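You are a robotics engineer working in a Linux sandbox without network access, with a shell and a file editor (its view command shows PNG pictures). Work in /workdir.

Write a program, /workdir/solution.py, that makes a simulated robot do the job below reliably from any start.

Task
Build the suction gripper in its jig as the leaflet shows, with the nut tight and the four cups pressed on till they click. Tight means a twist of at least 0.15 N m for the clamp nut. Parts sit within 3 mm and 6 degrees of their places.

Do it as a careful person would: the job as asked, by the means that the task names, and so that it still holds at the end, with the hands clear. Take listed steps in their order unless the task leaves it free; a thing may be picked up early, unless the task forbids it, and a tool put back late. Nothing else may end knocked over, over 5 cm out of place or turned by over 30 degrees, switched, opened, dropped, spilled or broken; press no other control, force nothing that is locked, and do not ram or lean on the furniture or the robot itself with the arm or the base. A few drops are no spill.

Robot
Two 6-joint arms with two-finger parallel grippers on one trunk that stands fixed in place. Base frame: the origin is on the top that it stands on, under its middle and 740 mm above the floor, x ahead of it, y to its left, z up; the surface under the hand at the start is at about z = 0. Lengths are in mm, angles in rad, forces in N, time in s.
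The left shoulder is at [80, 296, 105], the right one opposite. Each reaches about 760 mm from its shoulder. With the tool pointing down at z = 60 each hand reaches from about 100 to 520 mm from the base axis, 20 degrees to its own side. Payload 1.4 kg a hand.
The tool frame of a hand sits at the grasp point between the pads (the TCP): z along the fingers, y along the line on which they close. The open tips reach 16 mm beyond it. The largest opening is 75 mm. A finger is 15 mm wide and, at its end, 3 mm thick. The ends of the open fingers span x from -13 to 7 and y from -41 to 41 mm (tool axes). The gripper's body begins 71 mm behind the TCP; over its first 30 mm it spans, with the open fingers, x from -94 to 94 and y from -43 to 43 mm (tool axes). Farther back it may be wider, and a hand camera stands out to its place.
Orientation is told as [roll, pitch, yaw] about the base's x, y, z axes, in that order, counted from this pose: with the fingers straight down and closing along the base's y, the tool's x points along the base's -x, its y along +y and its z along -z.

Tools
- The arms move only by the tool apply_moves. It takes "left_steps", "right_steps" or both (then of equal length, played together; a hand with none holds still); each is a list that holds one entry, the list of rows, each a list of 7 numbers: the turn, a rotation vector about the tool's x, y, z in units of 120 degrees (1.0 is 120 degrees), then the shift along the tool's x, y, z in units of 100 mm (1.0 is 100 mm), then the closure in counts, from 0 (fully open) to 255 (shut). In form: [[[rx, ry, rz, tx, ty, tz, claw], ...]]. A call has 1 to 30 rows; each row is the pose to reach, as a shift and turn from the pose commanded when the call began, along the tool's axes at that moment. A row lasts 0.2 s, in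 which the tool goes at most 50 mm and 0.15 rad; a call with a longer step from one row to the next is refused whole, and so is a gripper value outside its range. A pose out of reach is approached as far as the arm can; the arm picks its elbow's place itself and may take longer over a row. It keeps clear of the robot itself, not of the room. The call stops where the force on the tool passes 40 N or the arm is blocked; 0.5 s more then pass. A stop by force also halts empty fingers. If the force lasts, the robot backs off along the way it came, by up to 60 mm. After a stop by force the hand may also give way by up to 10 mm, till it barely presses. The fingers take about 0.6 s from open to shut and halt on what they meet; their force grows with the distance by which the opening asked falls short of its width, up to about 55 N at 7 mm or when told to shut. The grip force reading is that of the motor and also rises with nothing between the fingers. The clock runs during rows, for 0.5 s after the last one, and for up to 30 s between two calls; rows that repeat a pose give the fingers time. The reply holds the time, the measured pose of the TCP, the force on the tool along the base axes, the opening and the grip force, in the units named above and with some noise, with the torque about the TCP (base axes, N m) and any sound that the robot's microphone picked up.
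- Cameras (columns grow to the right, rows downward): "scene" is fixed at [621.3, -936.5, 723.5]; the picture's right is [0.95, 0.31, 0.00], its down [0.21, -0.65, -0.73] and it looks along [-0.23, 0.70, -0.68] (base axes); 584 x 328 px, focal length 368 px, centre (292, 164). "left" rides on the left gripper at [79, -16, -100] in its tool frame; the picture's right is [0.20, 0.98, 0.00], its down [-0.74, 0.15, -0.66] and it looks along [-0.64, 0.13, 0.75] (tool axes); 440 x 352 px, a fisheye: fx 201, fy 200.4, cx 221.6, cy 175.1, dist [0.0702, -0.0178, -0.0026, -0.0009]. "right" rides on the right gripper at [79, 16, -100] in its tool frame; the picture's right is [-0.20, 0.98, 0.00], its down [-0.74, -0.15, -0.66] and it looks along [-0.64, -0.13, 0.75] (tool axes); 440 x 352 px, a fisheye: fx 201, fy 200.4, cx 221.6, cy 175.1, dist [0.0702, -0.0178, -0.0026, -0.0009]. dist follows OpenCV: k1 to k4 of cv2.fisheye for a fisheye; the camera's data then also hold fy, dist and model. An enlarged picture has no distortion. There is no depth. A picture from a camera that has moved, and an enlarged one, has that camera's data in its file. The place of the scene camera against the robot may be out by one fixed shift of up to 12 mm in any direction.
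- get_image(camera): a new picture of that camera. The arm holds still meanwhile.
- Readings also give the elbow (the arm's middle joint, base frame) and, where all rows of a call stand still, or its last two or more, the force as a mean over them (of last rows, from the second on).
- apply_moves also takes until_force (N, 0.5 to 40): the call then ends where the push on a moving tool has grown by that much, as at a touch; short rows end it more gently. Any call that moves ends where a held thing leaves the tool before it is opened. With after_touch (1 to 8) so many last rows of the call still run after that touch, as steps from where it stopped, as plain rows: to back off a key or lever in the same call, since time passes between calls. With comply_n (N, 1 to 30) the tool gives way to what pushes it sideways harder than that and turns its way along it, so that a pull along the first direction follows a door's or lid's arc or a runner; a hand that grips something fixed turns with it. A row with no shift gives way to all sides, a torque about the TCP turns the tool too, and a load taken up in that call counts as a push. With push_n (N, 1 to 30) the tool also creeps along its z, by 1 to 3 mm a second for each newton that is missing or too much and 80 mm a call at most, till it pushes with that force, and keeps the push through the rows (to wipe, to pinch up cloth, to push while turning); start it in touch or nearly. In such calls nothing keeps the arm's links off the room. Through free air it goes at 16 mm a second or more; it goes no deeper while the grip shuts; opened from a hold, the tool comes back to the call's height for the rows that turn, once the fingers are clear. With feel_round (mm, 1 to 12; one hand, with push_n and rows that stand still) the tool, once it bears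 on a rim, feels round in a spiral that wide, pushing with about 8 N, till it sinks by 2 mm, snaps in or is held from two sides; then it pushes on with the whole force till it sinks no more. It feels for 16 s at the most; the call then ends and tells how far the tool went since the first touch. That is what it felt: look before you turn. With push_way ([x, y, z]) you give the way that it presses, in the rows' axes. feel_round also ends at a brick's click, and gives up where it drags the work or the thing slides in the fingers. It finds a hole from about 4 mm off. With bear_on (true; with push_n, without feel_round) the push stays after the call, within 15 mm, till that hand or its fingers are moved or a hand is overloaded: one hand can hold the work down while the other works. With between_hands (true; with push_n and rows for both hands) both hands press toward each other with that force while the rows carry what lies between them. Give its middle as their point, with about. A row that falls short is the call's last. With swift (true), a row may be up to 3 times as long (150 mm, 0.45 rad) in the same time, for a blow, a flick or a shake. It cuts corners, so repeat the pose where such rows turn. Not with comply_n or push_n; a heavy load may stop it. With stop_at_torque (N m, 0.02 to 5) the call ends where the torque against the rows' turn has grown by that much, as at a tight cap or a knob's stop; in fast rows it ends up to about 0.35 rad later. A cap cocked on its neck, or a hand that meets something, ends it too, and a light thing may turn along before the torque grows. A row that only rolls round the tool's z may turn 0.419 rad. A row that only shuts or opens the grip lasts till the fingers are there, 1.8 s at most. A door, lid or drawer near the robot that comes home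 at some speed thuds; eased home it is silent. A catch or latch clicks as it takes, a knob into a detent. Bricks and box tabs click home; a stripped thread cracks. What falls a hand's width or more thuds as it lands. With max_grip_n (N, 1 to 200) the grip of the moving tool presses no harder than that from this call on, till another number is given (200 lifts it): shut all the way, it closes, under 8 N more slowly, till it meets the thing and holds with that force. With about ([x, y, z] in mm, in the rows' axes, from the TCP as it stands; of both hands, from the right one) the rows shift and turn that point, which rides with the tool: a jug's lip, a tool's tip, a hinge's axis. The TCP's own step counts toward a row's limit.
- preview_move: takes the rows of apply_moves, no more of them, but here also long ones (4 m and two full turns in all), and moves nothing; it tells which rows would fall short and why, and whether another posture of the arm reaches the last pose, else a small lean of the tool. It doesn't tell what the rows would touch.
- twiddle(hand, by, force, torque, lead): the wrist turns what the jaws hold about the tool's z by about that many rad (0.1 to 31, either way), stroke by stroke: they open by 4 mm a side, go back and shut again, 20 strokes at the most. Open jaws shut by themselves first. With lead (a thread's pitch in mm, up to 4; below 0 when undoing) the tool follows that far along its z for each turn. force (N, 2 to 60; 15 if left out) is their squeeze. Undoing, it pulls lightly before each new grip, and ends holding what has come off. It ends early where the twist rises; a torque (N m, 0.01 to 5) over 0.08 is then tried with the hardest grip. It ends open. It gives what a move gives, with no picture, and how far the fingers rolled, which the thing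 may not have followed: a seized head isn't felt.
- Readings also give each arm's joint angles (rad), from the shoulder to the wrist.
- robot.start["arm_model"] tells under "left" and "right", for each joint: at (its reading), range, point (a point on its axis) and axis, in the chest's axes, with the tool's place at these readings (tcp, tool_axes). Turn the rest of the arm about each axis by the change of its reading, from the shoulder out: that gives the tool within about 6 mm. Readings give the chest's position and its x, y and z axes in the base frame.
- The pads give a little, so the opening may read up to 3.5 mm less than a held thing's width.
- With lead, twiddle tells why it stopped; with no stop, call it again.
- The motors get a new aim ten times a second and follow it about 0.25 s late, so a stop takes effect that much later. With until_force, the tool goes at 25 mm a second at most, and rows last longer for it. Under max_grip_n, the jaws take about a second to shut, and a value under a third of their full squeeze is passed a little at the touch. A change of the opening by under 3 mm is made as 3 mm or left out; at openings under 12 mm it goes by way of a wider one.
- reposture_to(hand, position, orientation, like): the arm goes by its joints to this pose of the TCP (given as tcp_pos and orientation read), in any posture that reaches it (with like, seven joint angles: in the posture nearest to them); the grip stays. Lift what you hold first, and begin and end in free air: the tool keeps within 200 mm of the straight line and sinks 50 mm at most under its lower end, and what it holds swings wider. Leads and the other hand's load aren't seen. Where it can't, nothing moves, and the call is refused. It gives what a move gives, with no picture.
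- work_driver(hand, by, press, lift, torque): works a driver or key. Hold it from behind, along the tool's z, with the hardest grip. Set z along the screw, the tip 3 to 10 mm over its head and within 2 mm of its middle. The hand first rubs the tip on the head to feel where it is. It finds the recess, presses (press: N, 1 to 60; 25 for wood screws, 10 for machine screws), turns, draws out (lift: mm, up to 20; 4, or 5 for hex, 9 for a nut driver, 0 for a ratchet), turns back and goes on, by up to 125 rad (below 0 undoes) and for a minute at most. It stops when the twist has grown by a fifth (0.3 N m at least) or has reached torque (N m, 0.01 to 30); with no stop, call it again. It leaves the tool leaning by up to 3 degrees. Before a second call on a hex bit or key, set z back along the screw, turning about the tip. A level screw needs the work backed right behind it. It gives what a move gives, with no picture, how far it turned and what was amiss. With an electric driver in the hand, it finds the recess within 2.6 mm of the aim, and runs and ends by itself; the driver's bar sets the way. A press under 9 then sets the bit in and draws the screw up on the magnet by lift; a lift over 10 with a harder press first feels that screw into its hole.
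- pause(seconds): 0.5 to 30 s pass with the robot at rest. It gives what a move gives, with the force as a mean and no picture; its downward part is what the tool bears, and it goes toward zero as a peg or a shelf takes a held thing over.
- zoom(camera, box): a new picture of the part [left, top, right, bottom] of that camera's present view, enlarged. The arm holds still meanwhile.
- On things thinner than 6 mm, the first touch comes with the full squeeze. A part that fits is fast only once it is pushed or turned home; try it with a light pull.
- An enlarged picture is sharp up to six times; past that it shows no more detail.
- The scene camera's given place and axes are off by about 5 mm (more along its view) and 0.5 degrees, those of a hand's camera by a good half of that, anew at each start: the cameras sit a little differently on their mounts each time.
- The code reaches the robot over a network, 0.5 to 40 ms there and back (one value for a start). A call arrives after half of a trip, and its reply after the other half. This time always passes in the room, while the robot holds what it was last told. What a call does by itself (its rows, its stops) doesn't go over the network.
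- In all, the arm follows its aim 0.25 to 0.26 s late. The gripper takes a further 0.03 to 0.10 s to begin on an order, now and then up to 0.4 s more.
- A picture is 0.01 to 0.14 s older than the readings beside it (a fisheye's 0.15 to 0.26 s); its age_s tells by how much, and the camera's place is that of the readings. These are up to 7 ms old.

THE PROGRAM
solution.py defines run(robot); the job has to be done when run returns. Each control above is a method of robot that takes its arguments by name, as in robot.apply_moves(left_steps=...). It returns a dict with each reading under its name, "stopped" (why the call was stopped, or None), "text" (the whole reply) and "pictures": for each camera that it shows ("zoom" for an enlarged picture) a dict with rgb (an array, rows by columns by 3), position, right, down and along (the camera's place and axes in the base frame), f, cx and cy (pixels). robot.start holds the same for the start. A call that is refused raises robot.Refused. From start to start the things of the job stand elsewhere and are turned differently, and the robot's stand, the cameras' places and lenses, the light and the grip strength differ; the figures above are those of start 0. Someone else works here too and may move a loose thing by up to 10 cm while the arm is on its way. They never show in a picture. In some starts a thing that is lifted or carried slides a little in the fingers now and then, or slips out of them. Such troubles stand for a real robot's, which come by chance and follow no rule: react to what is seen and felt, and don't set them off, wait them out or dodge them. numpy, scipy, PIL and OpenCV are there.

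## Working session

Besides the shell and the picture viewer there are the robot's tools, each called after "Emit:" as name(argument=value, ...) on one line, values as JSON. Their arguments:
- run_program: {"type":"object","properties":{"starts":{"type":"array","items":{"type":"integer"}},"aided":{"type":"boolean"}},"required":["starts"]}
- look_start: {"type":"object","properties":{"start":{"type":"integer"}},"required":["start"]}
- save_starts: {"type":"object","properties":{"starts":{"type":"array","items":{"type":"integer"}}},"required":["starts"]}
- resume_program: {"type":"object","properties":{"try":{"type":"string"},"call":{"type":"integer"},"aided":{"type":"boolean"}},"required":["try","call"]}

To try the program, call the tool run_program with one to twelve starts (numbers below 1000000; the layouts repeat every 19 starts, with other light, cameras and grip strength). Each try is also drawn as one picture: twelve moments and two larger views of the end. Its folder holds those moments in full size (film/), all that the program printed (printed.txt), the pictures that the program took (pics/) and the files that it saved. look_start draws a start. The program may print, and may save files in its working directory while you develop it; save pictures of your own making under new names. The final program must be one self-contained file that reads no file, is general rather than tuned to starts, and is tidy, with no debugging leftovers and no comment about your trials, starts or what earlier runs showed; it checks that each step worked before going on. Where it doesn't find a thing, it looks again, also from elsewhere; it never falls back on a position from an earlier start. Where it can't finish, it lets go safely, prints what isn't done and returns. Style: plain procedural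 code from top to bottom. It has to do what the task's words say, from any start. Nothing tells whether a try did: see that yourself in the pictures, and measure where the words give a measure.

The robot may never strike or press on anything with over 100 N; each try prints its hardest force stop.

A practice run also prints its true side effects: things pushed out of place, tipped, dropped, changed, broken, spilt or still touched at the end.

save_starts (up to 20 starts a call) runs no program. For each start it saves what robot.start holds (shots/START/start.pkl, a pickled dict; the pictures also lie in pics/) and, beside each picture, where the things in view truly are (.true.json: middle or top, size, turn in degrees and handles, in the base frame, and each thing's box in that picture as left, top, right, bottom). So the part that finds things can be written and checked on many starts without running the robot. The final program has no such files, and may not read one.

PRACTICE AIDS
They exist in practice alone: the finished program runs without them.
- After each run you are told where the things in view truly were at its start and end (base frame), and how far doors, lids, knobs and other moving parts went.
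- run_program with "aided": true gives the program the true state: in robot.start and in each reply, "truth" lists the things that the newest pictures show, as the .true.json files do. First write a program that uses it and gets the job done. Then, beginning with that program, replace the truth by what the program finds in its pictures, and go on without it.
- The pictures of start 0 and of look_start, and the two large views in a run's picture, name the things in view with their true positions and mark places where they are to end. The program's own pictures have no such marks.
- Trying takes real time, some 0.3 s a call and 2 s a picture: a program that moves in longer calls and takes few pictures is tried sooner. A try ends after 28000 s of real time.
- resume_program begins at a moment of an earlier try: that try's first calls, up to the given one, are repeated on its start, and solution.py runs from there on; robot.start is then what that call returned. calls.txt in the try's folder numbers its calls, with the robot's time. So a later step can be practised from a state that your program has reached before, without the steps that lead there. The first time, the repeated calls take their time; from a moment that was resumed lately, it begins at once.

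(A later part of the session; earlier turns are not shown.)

```bash
cd /workdir && sed -n 561,1130p solution.py
```

```text
def open_view(picture, bodies):
    """1 where none of the bodies covers the picture."""
    mask = np.ones(picture["size"][::-1], np.uint8)
    for shape, T in bodies:
        for part in shape:
            corners = moved(inv(picture["pose"]) @ T, part["corners"])
            ahead, behind = corners[corners[:, 2] > 10], corners[corners[:, 2] <= 10]
            a, b = np.repeat(ahead, len(behind), 0), np.tile(behind, (len(ahead), 1))
            corners = np.vstack([ahead, a + (b - a) * (10 - a[:, 2:]) / (b[:, 2:] - a[:, 2:])])
            if len(corners):
                cv2.fillConvexPoly(mask, cv2.convexHull(np.clip(project(picture, corners), -3e4, 3e4).astype(np.int32)), 0)
    return cv2.copyMakeBorder(mask[1:-1, 1:-1], 1, 1, 1, 1, cv2.BORDER_CONSTANT).astype(np.float32)


def shrunk(mask, rim):
    return cv2.erode(mask, np.ones((2 * int(rim) + 1,) * 2, np.uint8))


def rays_through(picture, uv):
    local = np.concatenate([(uv + 0.5 - [picture["cx"], picture["cy"]]) / picture["f"], np.ones_like(uv[..., :1])], -1)
    return unit(local @ picture["pose"][:3, :3].T)


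def at_height(picture, uv, z):
    eye, ray = picture["pose"][:3, 3], rays_through(picture, uv)
    return eye + ray * (z - eye[2]) / ray[..., 2:]


def scale_at(picture, point):
    return picture["f"] / max(moved(inv(picture["pose"]), point)[2], 20)


def blobs(picture, mask, kind, centre, reach, height, least=0.03):
    """Spots at a height over the table where a blob of the kind's tint and size shows, the clearest first."""
    size, tint = KINDS[kind]["size"], KINDS[kind]["tint"]
    step = np.clip(size / 5, 2.5, 6)
    line = np.arange(-reach - 2 * size, reach + 2 * size, step)
    grid = np.stack([*np.meshgrid(centre[0] + line, centre[1] + line), np.full((len(line),) * 2, height)], -1)
    uv = pixels(picture, grid)
    scale = scale_at(picture, [*centre[:2], 0])
    seen = sampled(shrunk(mask, (3 + 2.5 * scale) * (tint == "busy")), uv)  # the edges of other things are busy too
    values = sampled(tint_map(picture, tint, scale), uv) * seen
    (inner, cover), (outer, wide) = [[cv2.GaussianBlur(m, (0, 0), k * size / step) for m in (values, seen)] for k in (0.45, 1.4)]
    merit = np.where((cover > 0.3) & (norm(grid[..., :2] - centre[:2]) < reach), inner / (cover + 1e-6) - outer / (wide + 1e-6), 0)
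    peaks = (merit == ndimage.maximum_filter(merit, int(1.5 * size / step) | 1)) & (merit > least)
    return grid[peaks][np.argsort(-merit[peaks])]


def slide(picture, mask, kind, T, reach):
    """Slides a thing's silhouette over its map; returns how well it stands out at best, and the pose there."""
    shape, tint = KINDS[kind]["shape"], KINDS[kind]["tint"]
    middle = moved(T, KINDS[kind]["middle"])
    scale = scale_at(picture, middle)
    corners = pixels(picture, moved(T, np.vstack([part["corners"] for part in shape])))
    low, high = corners.min(0), corners.max(0)
    cell = (high - low).max() / 36
    rim, spare = 4, int(np.clip(reach * scale / cell, 2, 40))
    uv = np.stack(np.meshgrid(*[np.arange(a - (rim + spare) * cell, b + (rim + spare) * cell, cell) for a, b in zip(low, high)]), -1)
    rays = rays_through(picture, uv[spare:-spare, spare:-spare])
    depth, colour = cast(picture["pose"][:3, 3], rays.reshape(-1, 3), [(shape, T)])
    body = (depth < 1e8).reshape(rays.shape[:2]).astype(np.uint8)
    around = cv2.dilate(body, np.ones((2 * rim - 1,) * 2, np.uint8)) - body
    if tint != "busy":
        shown = tint_of(colour.reshape(rays.shape), tint)
        body = body * (shown > shown[0, 0] + 0.3)
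    seen = shrunk(sampled(mask, uv), 2.5 * scale / cell * (tint == "busy"))
    values = sampled(tint_map(picture, tint, scale), uv) * seen
    (inner, cover), (outer, wide) = [[cv2.matchTemplate(m, np.float32(w / max(w.sum(), 1)), cv2.TM_CCORR) for m in (values, seen)]
                                     for w in (body, around)]
    merit = np.where((cover > 0.45) & (wide > 0.3), (inner / (cover + 1e-6) - outer / (wide + 1e-6)) * np.minimum(cover + 0.3, 1), -1)
    row, column = np.unravel_index(merit.argmax(), merit.shape)
    there = at_height(picture, pixels(picture, middle) + (np.array([column, row]) - spare) * cell, middle[2])
    return merit.max(), shift(there - middle) @ T


def find(picture, kind, centre, reach, hiding, rests=(np.eye(4),), most=1, sureness=2.0):
    """The things of a kind within reach of a spot, as (how well it fits, how well it stands out, pose), the surest first.

    hiding are the bodies that may cover them; sureness is how well the table's height is known (mm).
    """
    about, mask, found = KINDS[kind], open_view(picture, hiding), []
    height = np.mean([moved(rest, about["middle"])[2] for rest in rests])
    for blob in blobs(picture, mask, kind, np.asarray(centre, float), reach, height)[:3 * most + (12 if kind == "spring" else 3)]:
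        trials = []
        for rest in rests:
            folds = 1 if is_lying(rest) else about["folds"]
            poses = turn(2, np.arange(0, 2 * np.pi / folds - 0.01, np.pi / 12) if folds else [0]) @ rest
            tried = [slide(picture, mask, kind, shift(*(blob - moved(T, about["middle"]))[:2]) @ T, 0.8 * about["size"] + 2 + 10 * is_lying(rest))
                     for T in poses]
            trials += sorted(tried, key=lambda trial: -trial[0])[:2]
        least, fits = max(ENOUGH.get(about["tint"], 0.5), 0.85 * max(standing for standing, _ in trials)), []
        for standing, T in trials:
            if standing > least:
                T, share = settle_on_table(picture, kind, T, hiding, 0.08 * about["size"] + 2, sureness)
                fits.append((share, standing, T))
        if fits:
            share, standing, T = max(fits, key=lambda fit: fit[0])
            if all(norm(T[:2, 3] - other[:2, 3]) > about["size"] for _, _, other in found):
                found.append((share, standing, T))
    return sorted(found, key=lambda f: -f[0])


def edge_maps(picture, hiding, cell):
    """For each of eight directions, how near each cell (so many pixels wide) is to an edge that no known body accounts for."""
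    slopes = np.stack(np.gradient(cv2.GaussianBlur(picture["planes"] * np.float32([1, 0.5, 0.5]), (0, 0), 1.3), axis=(1, 0)), -1)
    known = np.zeros((8, *slopes.shape[:2]), np.float32)
    for shape, T in hiding:
        points, normal, _ = outline(picture, shape, T, hiding, faint=True) if any(len(part["edges"]) for part in shape) else [[]] * 3
        for point, n in zip(points, normal):
            ends = pixels(picture, moved(T, point)) + np.outer((-4, 4), [-n[1], n[0]]) * cell / 2
            for k in direction_of(n) + np.arange(-1, 2):
                cv2.line(known[k % 8], *ends.astype(int), 1, int(2.5 * cell))
    maps = []
    for a, accounted in zip(np.arange(8) * np.pi / 8, known):
        across, along = norm(slopes @ np.float32([np.cos(a), np.sin(a)])), norm(slopes @ np.float32([-np.sin(a), np.cos(a)]))
        edge = np.clip((across - 1.5 * along - 0.6 * cv2.GaussianBlur(across, (0, 0), 5) - 0.3) / 1.5, 0, 1 - 0.7 * accounted)
        edge = cv2.dilate(cv2.GaussianBlur(edge, (0, 0), 1), np.ones((int(1.5 * cell) | 1,) * 2, np.uint8))
        maps.append(cv2.resize(cv2.GaussianBlur(edge, (0, 0), 0.7 * cell), None, fx=1 / cell, fy=1 / cell, interpolation=cv2.INTER_AREA))
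    return np.array(maps)


def direction_of(normal):
    return np.round(np.arctan2(normal[..., 1], normal[..., 0]) * 8 / np.pi).astype(int) % 8


def slide_edges(picture, maps, cell, kind, T, reach):
    """Slides a thing's edges over edge maps by up to reach cells; returns how well they match at best, and the pose there."""
    points, normal, _ = outline(picture, KINDS[kind]["shape"], T, [], 60, True)
    wide, merit = np.pad(maps, ((0, 0), (reach, reach + 1), (reach, reach + 1))), np.zeros((2 * reach + 1,) * 2)
    for (u, v), k in zip(np.int32((pixels(picture, moved(T, points.reshape(-1, 3))) + 0.5) / cell), direction_of(normal)):
        merit += wide[k, v:v + 2 * reach + 1, u:u + 2 * reach + 1]
    row, column = np.unravel_index(merit.argmax(), merit.shape)
    middle = moved(T, KINDS[kind]["middle"])
    there = at_height(picture, pixels(picture, middle) + (np.array([column, row]) - reach) * cell, middle[2])
    return merit.max() / (len(points) + 20), shift(there - middle) @ T


def ridges_of(image, blur):
    return np.tanh(cv2.GaussianBlur(image, (0, 0), blur) - cv2.GaussianBlur(image, (0, 0), 3 * blur))


def fit_coil(picture, T, hiding):
    """Moves a spring over the table until its wire lies on the bright ridges of a picture; returns its pose and how well it fits."""
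    px = scale_at(picture, T[:3, 3])
    ridges = ridges_of(np.log(picture["planes"][..., 0] + 4) / 0.08, max(0.5 * px, 0.5)) * shrunk(open_view(picture, hiding), 2.5 * px)
    for swing, swings, twist, twists, spare in ((1.45, 15, 2.7, 7, 24), (0.12, 3, 0.6, 3, 8), (0.05, 3, 0.25, 3, 3)):
        middle, trials = moved(T, KINDS["spring"]["middle"]), []
        centre, line = pixels(picture, middle), np.arange(-40 - spare, 41 + spare) * px / 2
        window = sampled(ridges, centre + np.stack(np.meshgrid(line, line), -1))
        power = np.sqrt(cv2.matchTemplate(window ** 2, np.ones((81, 81), np.float32), cv2.TM_CCORR) + 20)
        for yaw, spin in itertools.product(np.linspace(-swing, swing, swings) if is_lying(T) else [0], np.linspace(-twist, twist, twists)):
            P, wire = shift(middle) @ turn(2, yaw) @ shift(-middle) @ T @ turn(2, spin), np.zeros((81, 81), np.uint8)
            course = 40 + (pixels(picture, moved(P, COIL) + [0, 0, 0.3]) - centre) * 2 / px
            cv2.polylines(wire, [np.int32(16 * course)], False, 255, 2, cv2.LINE_AA, 4)
            model = ridges_of(np.float32(wire) / 38, max(1, 1 / px))
            _, merit, _, place = cv2.minMaxLoc(cv2.matchTemplate(window, model / norm(model.ravel()), cv2.TM_CCORR) / power)
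            trials.append((merit, shift(at_height(picture, centre + (np.array(place) - spare) * px / 2, middle[2]) - middle) @ P))
        merit, T = max(trials, key=lambda trial: trial[0])
    return T, 1.75 * merit


def match_print(picture, mask, T, reach):
    """Slides the leaflet's print over a picture; returns how well it matches at best, and the leaflet's pose there."""
    def spots(spare):
        return np.stack(np.meshgrid(np.arange(-210 - spare, 211 + spare, 5), np.arange(-spare, 301 + spare, 5), 0), -1)[:, :, 0]

    x, y, _ = np.moveaxis(spots(0), -1, 0)
    model = ridges_of(np.float32(sum(ink * (x > a) * (x < b) * (y > c) * (y < d) for a, b, c, d, ink in PRINT)) / 3, 1.5)
    model, uv = model / norm(model.ravel()), pixels(picture, moved(T @ SHEET, spots(reach)))
    seen = shrunk(sampled(mask, uv), 1)
    window = ridges_of(5 * sampled(tint_map(picture, "dark", 1), uv), 1.5) * seen
    power = (cv2.matchTemplate(window ** 2, np.ones_like(model), cv2.TM_CCORR) + 20) * (cv2.matchTemplate(seen, model ** 2, cv2.TM_CCORR) + 0.5)
    _, merit, _, place = cv2.minMaxLoc(cv2.matchTemplate(window, model, cv2.TM_CCORR) / np.sqrt(power / 1.5))
    middle, there = moved(T @ SHEET, [[0, 150, 0], [*(5 * np.array(place) - reach + [0, 150]), 0]])
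    return merit, shift(at_height(picture, pixels(picture, there), middle[2]) - middle) @ T


def settle_on_table(picture, kind, T, hiding, reach, sureness, thorough=False):
    """Fits a thing that rests on a level surface and lies within reach (mm) of T; returns its pose and how well it fits."""
    if kind == "spring":
        return fit_coil(picture, T, hiding)
    lean = 0.03 if is_lying(T) else sureness / 800
    spread = [2 * reach, 2 * reach, sureness, lean, lean, 0.3 if KINDS[kind]["folds"] or is_lying(T) else 1e-4]
    starts = [T, T @ turn(2, np.pi)] if kind == "ejector" else [T]  # its dark body alone doesn't tell which way round it is
    best = T, 0.0
    for x, y in ((0, 0), (1, 0), (-1, 0), (0, 1), (0, -1)):
        for P in shift(x * reach, y * reach) @ np.array(starts):
            fit = fit_pose([picture], KINDS[kind]["shape"], P, spread, hiding, narrowing(picture, kind, P, reach),
                           shift(moved(P, KINDS[kind]["middle"])))
            best = max(best, fit[:2], key=lambda fit: fit[1])
        if best[1] > 0.75 or not thorough:
            break
    return best


# ---------------------------------------------------- where the hands truly are
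# The readings are off by a turn in each joint, the sag of the shoulder, and the seats of the arm and the gripper.

SAG = 1.8e-5  # rad for each mm of reach
DOUBT = np.r_[[0.06] * 6, 0.5, 20, 20, 6, 0.008, 0.008, 0.02, [8] * 3, [0.01] * 3]
SHOULDER = np.array([0, 1, 0, 0, 0, 0])


def note(reply):
    """Takes in the readings and sounds of a reply."""
    for hand, side in zip(HANDS, (-1, 1)):
        read = np.eye(4)
        read[:3, :3] = Rotation.from_euler("xyz", reply[hand + "_orientation"]).as_matrix()
        read = shift(reply[hand + "_tcp_pos"]) @ read @ DOWN
        q = (np.delete(reply[hand + "_joint angles"], 2) - [0, 0, 0, 0, np.pi / 2, 0]) * [side, 1, 1, 1, side, side]
        rough, weight = forward(hand, q), np.array([20] * 3 + [3000] * 3)
        miss = np.r_[read[:3, 3] - rough[:3, 3], vector(read @ inv(rough))[3:]] * weight
        J = jacobian(hand, q) * weight[:, None]
        S[hand].update(q=q + np.linalg.solve(J.T @ J + 1e6 * np.eye(6), J.T @ miss), gap=reply[hand + "_finger_gap"],
                       force=np.array(reply[hand + "_wrist_force"]), torque=np.array(reply[hand + "_ft_torque"]))
    S["heard"] += " ".join(line for line in reply["text"].splitlines() if not re.match(r"(left|right)(_| joints)|chest |t:", line))
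    return reply


def reach_of(q):
    """How far out the wrist is; the shoulder's load grows with it."""
    return LINKS[1][2] * np.sin(q[..., 1:2]) + LINKS[2][2] * np.sin(q[..., 1:2] + q[..., 2:3] - 0.24)


def true_frames(hand, q=None):
    arm = S[hand]
    q = (arm["q"] if q is None else q) + arm["offsets"]
    frames = [arm["stand"] @ F for F in link_frames(hand, q + arm["sag"] * reach_of(q))]
    return frames[:5] + [frames[5] @ arm["mount"]]


def tool_at(hand, q=None):
    """The true pose of the tool, now or at other angles."""
    return true_frames(hand, q)[5]


def angles_for(hand, T):
    arm = S[hand]
    q = inverse(hand, inv(arm["stand"]) @ T @ inv(arm["mount"]))
    return q - arm["sag"] * reach_of(q) - arm["offsets"]


def adopt(hand, errors):
    arm = S[hand]
    arm.update(errors=errors, offsets=errors[:6], sag=SAG * (1 + errors[6]) * SHOULDER,
               stand=shift(arm["base"]) @ motion(errors[7:13]) @ shift(-arm["base"]),
               mount=arm["told lens"] @ motion(errors[13:]) @ inv(arm["lens"]))


def learn_errors(hand):
    """Fits an arm's errors to its sightings of the jig, and to the heights at which it saw parts stand."""
    arm = S[hand]
    q, seen, weights = (np.array([s[key] for s in arm["sightings"]]) for key in ("q", "seen", "weight"))
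    levels = np.reshape(arm["levels"], (-1, 9))

    def misses(errors):
        adopt(hand, errors)
        off = inv(S["jig"]["pose"]) @ tool_at(hand, q) @ arm["lens"] @ seen
< truncated lines 259-271 >
...rray([(0, 0, z, 38) for z in range(-245, 1, 49)] + [(60, 0, -245, 46), (55, 0, -205, 42)], float)


def arm_hulls(hand, q=None):
    F = true_frames(hand, q)
    foot = S[hand]["stand"] @ shift(*S[hand]["base"][:2])
    return [drum(48, 0, 150, foot), hull(-40, 40, -105, 105, 0, 4, frame=foot), drum(42, -264, 45, F[1]),
            hull(-40, 105, -42, 42, -285, -165, frame=F[2]), drum(38, -245, 40, F[2]), drum(50, -74, 45, F[3]),
            drum(40, -200, -100, F[5] @ shift(-44)), hull(-94, 10, -70, 70, -101, -42, frame=F[5]),
            hull(-45, 7, -55, 55, -42, 16, frame=F[5]), hull(0, 95, -30, 30, -135, -85, frame=F[5])]


def gripper_balls(hand, gap):
    """The gripper as balls (x, y, z, radius) in the tool's axes; those of the fingers are mere points."""
    cuts, balls = np.array(FINGER_CUTS[::-1]), []
    for z in (16, 13.5, 8, 1, -6, -13, -22, -32, -42):
        back, front, recess, thick = (np.interp(z, cuts[:, 0], cuts[:, k]) for k in range(1, 5))
        balls += [(x, side * (gap / 2 + y), z, 0) for x in np.linspace(back, front, 2 + int((front - back) / 14))
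                  for y in (recess, thick) for side in (1, -1)]
    for x in np.linspace(-83, -1, 5):
        balls += [(x, y, -55, 14) for y in np.linspace(-1, 1, 5) * (gap / 2 + 19)]
        balls += [(x, y, -82, 20) for y in (-27, 0, 27)]
    camera = S[hand]["lens"][:3, 3]
    balls += [(*(camera + (camera - [-10, 0, -135]) * -k / 5), 13) for k in range(1, 5)]
    return np.array(balls + [(*(camera + [4, 0, -5]), 18), (-44, 0, -125, 40), (-44, 0, -175, 46), (-44, 0, -235, 52)])


def load_balls(kind, grip):
    """A held part as balls in the tool's axes."""
    balls = []
    for T, half, rounding in KINDS[kind]["hulls"]:
        radius = min(half)
        lines = [np.linspace(radius - h, h - radius, 1 + int(np.ceil(2 * (h - radius) / max(radius, 8)))) for h in half]
        balls += [(*centre, radius) for centre in moved(grip @ T, np.stack(np.meshgrid(*lines), -1).reshape(-1, 3))]
    return np.array(balls)


def hulls_of(thing):
    return [(thing["pose"] @ T, half, rounding) for T, half, rounding in KINDS[thing["kind"]]["hulls"]]


def thing_hulls(but=()):
    return [one for thing in S["things"] if thing["state"] != "held" and not any(thing is b for b in but) for one in hulls_of(thing)]


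def all_hulls(but=()):
    """The hulls of all that stands on the table, the arms' feet included."""
    return thing_hulls(but) + arm_hulls("left")[:2] + arm_hulls("right")[:2]


def other_of(hand):
    return HANDS[1 - HANDS.index(hand)]


def obstacles(hand, but=()):
    """The hulls of all that a hand has to keep clear of on its way."""
    other = arm_hulls(other_of(hand))
    return thing_hulls(but) + other[:2] + [(T, half + 15, r + 15) for T, half, r in other[2:]] + arm_hulls(hand)[:2]


def surroundings(hand, but=()):
    """The hulls round a hand at work, the robot's own zone apart; the other arm is taken as parked out of the way."""
    return thing_hulls([*but, *things("mast")]) + [drum(62, 120, 460, shift(*S[other_of(hand)]["base"][:2]))]


def distances(points, one_hull):
    T, half, rounding = one_hull
    d = np.abs((points - T[:3, 3]) @ T[:3, :3]) - half + [rounding, rounding, 0]
    flat = np.hypot(np.maximum(d[..., 0], 0), np.maximum(d[..., 1], 0)) + np.minimum(np.maximum(d[..., 0], d[..., 1]), 0) - rounding
    return np.hypot(np.maximum(flat, 0), np.maximum(d[..., 2], 0)) + np.minimum(np.maximum(flat, d[..., 2]), 0)


def clearance(tools, balls, hulls, most=30.0):
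    """For each tool pose, how far its balls stay from the hulls (up to most), and from the table."""
    if len(tools) > 1500:
        return np.hstack([clearance(some, balls, hulls, most) for some in np.array_split(tools, 1 + len(tools) // 1000)])
    points = balls[:, :3] @ tools[:, :3, :3].transpose(0, 2, 1) + tools[:, None, :3, 3]
    middle = np.array([-10, 0, -70])
    middles, extent = tools[:, :3, :3] @ middle + tools[:, :3, 3], (norm(balls[:, :3] - middle) + balls[:, 3]).max()
    lowest, room = (points[..., 2] - balls[:, 3]).min(1), np.full(len(tools), most)
    for one in hulls:
        top = one[0][2, 3] + np.abs(one[0][2, :3]) @ one[1]
        near = np.flatnonzero((distances(middles, one) < extent + room) & (lowest < top + room))
        room[near] = np.minimum(room[near], (distances(points[near], one) - balls[:, 3]).min(1, initial=most))
    return room, lowest


def own_room(hand, q, gap):
    """For each set of angles, how far the arm stays outside the zone that the robot keeps free round its own body."""
    F, balls = link_frames(hand, q), gripper_balls(hand, gap)
    balls[balls[:, 0] > 25, 3] -= 7  # the robot allows for less of the camera
    feet = [(shift(*S[side]["base"][:2]) @ T, half, rounding) for side in HANDS for T, half, rounding in FOOT_ZONE]
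    return np.minimum.reduce([clearance(F[5], balls, feet + MAST_ZONE)[0], clearance(F[2], FOREARM, MAST_ZONE)[0] - 8,
                              clearance(inv(F[1]) @ F[5], balls, [drum(72, -264, 45)])[0]])


def balls_now(hand, gap=None):
    arm = S[hand]
    balls = gripper_balls(hand, max(arm["gap"], gap or 0))
    return np.vstack([balls, load_balls(arm["load"]["kind"], arm["grip"])]) if arm["load"] else balls


def spaced(hand, corners, mm, rad):
    """Joint angles along straight legs between corners, with steps of the tool no longer than given."""
    path = [corners[0]]
    for a, b in zip(corners, corners[1:]):
        T = forward(hand, np.linspace(a, b, 5))
        cosine = (np.einsum("nij,nij->n", T[1:, :3, :3], T[:-1, :3, :3]) - 1) / 2
        steps = 4 * max(norm(np.diff(T[:, :3, 3], axis=0)).max() / mm, np.arccos(np.clip(cosine, -1, 1)).max() / rad)
        path += list(np.linspace(a, b, 1 + int(np.ceil(max(steps, np.abs(b - a).max() / (1.2 * rad), 1))))[1:])


def way_to(hand, goal, gap=None):
    """Corners of a way through the joints' angles that rises over the small things and keeps clear of the rest."""
    start, balls, hulls = S[hand]["q"], balls_now(hand, gap), obstacles(hand)
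    others = hulls[:-2]

    def is_clear(corners):
        path = spaced(hand, corners, 12, 0.08)
        tools = tool_at(hand, path)
        room, lowest = clearance(tools, balls, hulls)
        gone = np.r_[0, np.cumsum(norm(np.diff(tools[:, :3, 3], axis=0)))]
        aside = [norm(tools[:, :2, 3] - tools[end, :2, 3]) for end in (0, -1)]
        wanted = np.minimum.reduce([room[0] - 2 + 0.1 * gone, room[-1] - 2 + 0.1 * (gone[-1] - gone), np.full(len(path), 22)])
        height = np.minimum.reduce([lowest[0] - 4 + 0.5 * aside[0], lowest[-1] - 4 + 0.5 * aside[1], np.full(len(path), 92)])
        if (room < wanted).any() or (lowest < height).any():
            return False
        own = np.minimum(own_room(hand, path, max(S[hand]["gap"], gap or 0)), clearance(true_frames(hand, path)[2], FOREARM, others)[0])
        return own.min() >= min(own[0] - 1, own[-1] - 1, 3)

    def lifted(q, lift, fold):
        return np.clip(q + np.array([0, -lift - fold, fold, 0, 0, 0]), Q_LOW, Q_HIGH)

    ways = [[start, goal]]
    for lift, fold in itertools.product((0.08, 0.16, 0.3, 0.5), (0, 0.3, 0.7)):
        a, b = lifted(start, lift, fold), lifted(goal, lift, fold)
        ways += [[start, a, goal], [start, b, goal], [start, a, b, goal]]
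    ways.sort(key=lambda way: np.abs(np.diff(way, axis=0) * [1, 1.5, 1.2, 0.6, 0.5, 0.5]).max(1).sum() + 0.05 * len(way))
    came = S[hand]["way"][::-1]
    ways += [[start, *came[:k], goal] for k in range(2, len(came) + 1)]
    for spread in np.linspace(0, 1, 400):
        a, b = (lifted(q + S["dice"].normal(0, spread * np.array([0.1, 0, 0.2, 0.2, 0.3, 1])), *S["dice"].uniform([0.05, -0.3], [0.5, 0.8]))
                for q in (start, goal))
        middle = np.clip((a + b) / 2 + S["dice"].normal([0, -0.2, 0, 0, 0, 0], [0.4, 0.3, 0.4, 0.3, 0.3, 0.6]), Q_LOW, Q_HIGH)
        ways += [[start, a, goal], [start, b, goal], [start, a, middle, b, goal]]
    return next((way for way in ways if is_clear(np.array(way))), None)


# ------------------------------------------------------------------- moving

STIFFNESS = np.array([80, 80, 80, 10, 10, 10]) * 1000  # N mm for each rad
FRICTION = np.array([[9, 0, 14, 20, 17, 14], [9, 0, 20, 23, 17, 14]]) / 1000


def lag(q, way):
    """How far friction holds each joint behind its order, going forward (1) or back (-1)."""
    load = np.maximum(reach_of(q), 180) * SHOULDER / 1e6
    return way * np.where(way > 0, FRICTION[0] + 65 * load, FRICTION[1] + 90 * load)


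def claw_for(gap):
    return int(np.clip(round(255 * (1 - gap / 75)), 0, 255))


def reset_aim(hand):
    """Orders the arm to where it is, so that its commanded pose is known again."""
    arm = S[hand]
    T = forward(hand, arm["q"])
    angles = Rotation.from_matrix((T @ DOWN)[:3, :3]).as_euler("xyz")
    arm["aim"] = arm["q"]
    with contextlib.suppress(S["robot"].Refused):  # an arm that has stopped short of its own body is ordered there already
        note(S["robot"].reposture_to(hand=hand, position=T[:3, 3].tolist(), orientation=angles.tolist()))


def send(hand, orders, gap=None, **options):
    """Plays joint orders as rows; gap is the opening asked. Returns False where a call was cut short."""
    arm = S[hand]
    if gap is not None:
        arm["claw"] = claw_for(gap)
    orders = spaced(hand, [arm["aim"], *np.clip(orders, Q_LOW - 0.03, Q_HIGH + 0.03)], 46, 0.14)[1:]
    for rows in np.array_split(orders, -(-len(orders) // 30)):
        steps = [vector(step) for step in inv(forward(hand, arm["aim"])) @ forward(hand, rows)]
        steps = [[*(v[3:] / np.radians(120)), *(v[:3] / 100), arm["claw"]] for v in steps]
        before = len(S["heard"])
        reply = note(S["robot"].apply_moves(**{hand + "_steps": [steps]}, **options))
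        arm["aim"] = rows[-1]
        if "commanded pose is now the measured one" in S["heard"][before:]:
            arm["aim"] = arm["q"]
            return False
        if reply["stopped"] or re.search("short|out of reach", S["heard"][before:]) or np.abs(arm["q"] - arm["aim"]).max() > 0.07:
            reset_aim(hand)
            return False
    return True


def follow(hand, path, gap=None, lead=0.0, **options):
    """Moves along a path of joint angles, leading each joint by its friction, and comes to rest at the end."""
    led = path[1:] + lag(path[1:], np.tanh(np.diff(path, axis=0) * max(len(path) - 1, 1) / 0.004))
    done = send(hand, np.array([*led, led[-1], path[-1]]) + lead, gap, **options)
    if not options and np.abs(S[hand]["q"] - path[-1]).max() > 0.022:
        note(S["robot"].pause(seconds=0.6))  # a stretched arm may still be on its way
    return done


def travel(hand, goal, gap=None):
    """Goes to joint angles by a clear way. Returns whether it got there."""
    way = way_to(hand, goal, gap)
    S[hand]["way"] = way or S[hand]["way"]
    return way is not None and follow(hand, spaced(hand, way, 38, 0.115), gap)


def glide(hand, T, gap=None, step=15.0):
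    """Goes to a tool pose in a straight line, as nearly as the joints allow."""
    now = tool_at(hand)
    way = vector(inv(now) @ T)
    count = int(np.ceil(max(norm(way[:3]) / step, norm(way[3:]) / 0.08, 1)))
    path = angles_for(hand, np.array([between(now, T, k / count) for k in range(1, count + 1)]))
    path = np.clip(path[~np.isnan(path).any(1)], Q_LOW - 0.02, Q_HIGH + 0.02)
    return len(path) > 0 and follow(hand, np.vstack([S[hand]["q"], path]), gap)


def lowered(hand, q, depth):
    """The angles at which the shoulder alone has lowered the tool by depth."""
    return q - depth * SHOULDER / jacobian(hand, q)[2, 1]


def sink(hand, depth):
    """Lowers the tool by the shoulder alone, so that no other joint slips."""
    q = S[hand]["q"]
    path = np.linspace(q, lowered(hand, q, depth), 2 + int(abs(depth) / 3))[1:]
    led = path + lag(path, SHOULDER * np.sign(depth))
    return send(hand, [*led, led[-1], path[-1]])


def sink_to(hand, height):
    """Brings the tool down to a height, making up for what friction holds back."""
    extra = 0.0
    for attempt in range(3):
        depth = tool_at(hand)[2, 3] - height
        if depth > 1.2 or (depth < -1.5 and not attempt):
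            sink(hand, depth + extra)
            extra += max(tool_at(hand)[2, 3] - height, 0)


def bearing(hand, point, force, twist=0.0):
    """How far the orders have to lead the joints for a point of the tool to press with a force and twist (N mm)."""
    J = jacobian(hand, S[hand]["q"])
    torque = np.cross(tool_at(hand)[:3, :3] @ point, force) + [0, 0, twist]
    return np.r_[force, torque] @ J / STIFFNESS


def wiggle(hand, point, push, side, twist=0.0):
    """Presses a point of the tool down while a side force goes round, which shakes a part down a chamfer."""
    q, angles = S[hand]["q"], np.arange(16) * np.pi / 4
    down = q + lag(q, SHOULDER) + bearing(hand, point, [0, 0, -push])
    rows = [down + bearing(hand, point, [side * np.cos(a), side * np.sin(a), 0], twist * np.sin(1.5 * a)) for a in angles]
    return send(hand, [down, *rows, down, down])


def miss_of(hand, T, points):
    """How far points of the tool will be from their places at T, once it has sunk to that height."""
    drop = tool_at(hand)[2, 3] - T[2, 3]
    then = tool_at(hand, lowered(hand, S[hand]["q"], drop))
    return max(norm(moved(then, points) - moved(T, points)).max(), 25 * norm(vector(inv(then) @ T)[3:]))


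def settle(hand, T, height, tolerance, points, rounds=5):
    """Brings the tool to where it has only to sink by height to be at T. Returns how far it will miss.

    It makes the same short descent again and again and corrects its aim each time.
    All joints turn in that descent, so none sticks, and it ends nearly alike each time.
    """
    arm, goal = S[hand], angles_for(hand, T)
    if np.isnan(goal).any():
        return np.inf
    goal, run = lowered(hand, goal, -height), np.array([0.016, 0.03, 0.016, 0, 0, 0.025])
    J = jacobian(hand, goal)[:2]
    run[3:5] = np.clip(np.linalg.lstsq(J[:, 3:5], -J @ run, rcond=None)[0], -0.05, 0.05)
    for attempt in range(rounds):
        end = goal + arm["bias"]
        back, ramp = end - run + lag(end, -np.sign(run)), np.linspace(end - run, end, 6) + lag(end, np.sign(run))
        send(hand, [(arm["q"] + 2 * back) / 3, back, *ramp, ramp[-1], end])
        arm["bias"] = np.clip(arm["bias"] + (goal - arm["q"]) * max(0.8 - 0.2 * attempt, 0.45), -0.02, 0.02)
        if miss_of(hand, T, points) < tolerance * (1 + 0.15 * attempt):
            break
    return miss_of(hand, T, points)


def backing(tools):
    """The way in which a tool leaves a part, for each mm of height: straight up, or along its fingers if it is tipped backward."""
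    return np.where(tools[..., 2, :1] > 0.05, tools[..., :3, 2] / tools[..., 2, 2:3], [0, 0, 1])


def backed(tools, height):
    poses = tools.copy()
    poses[..., :3, 3] += height * backing(tools)
    return poses
```

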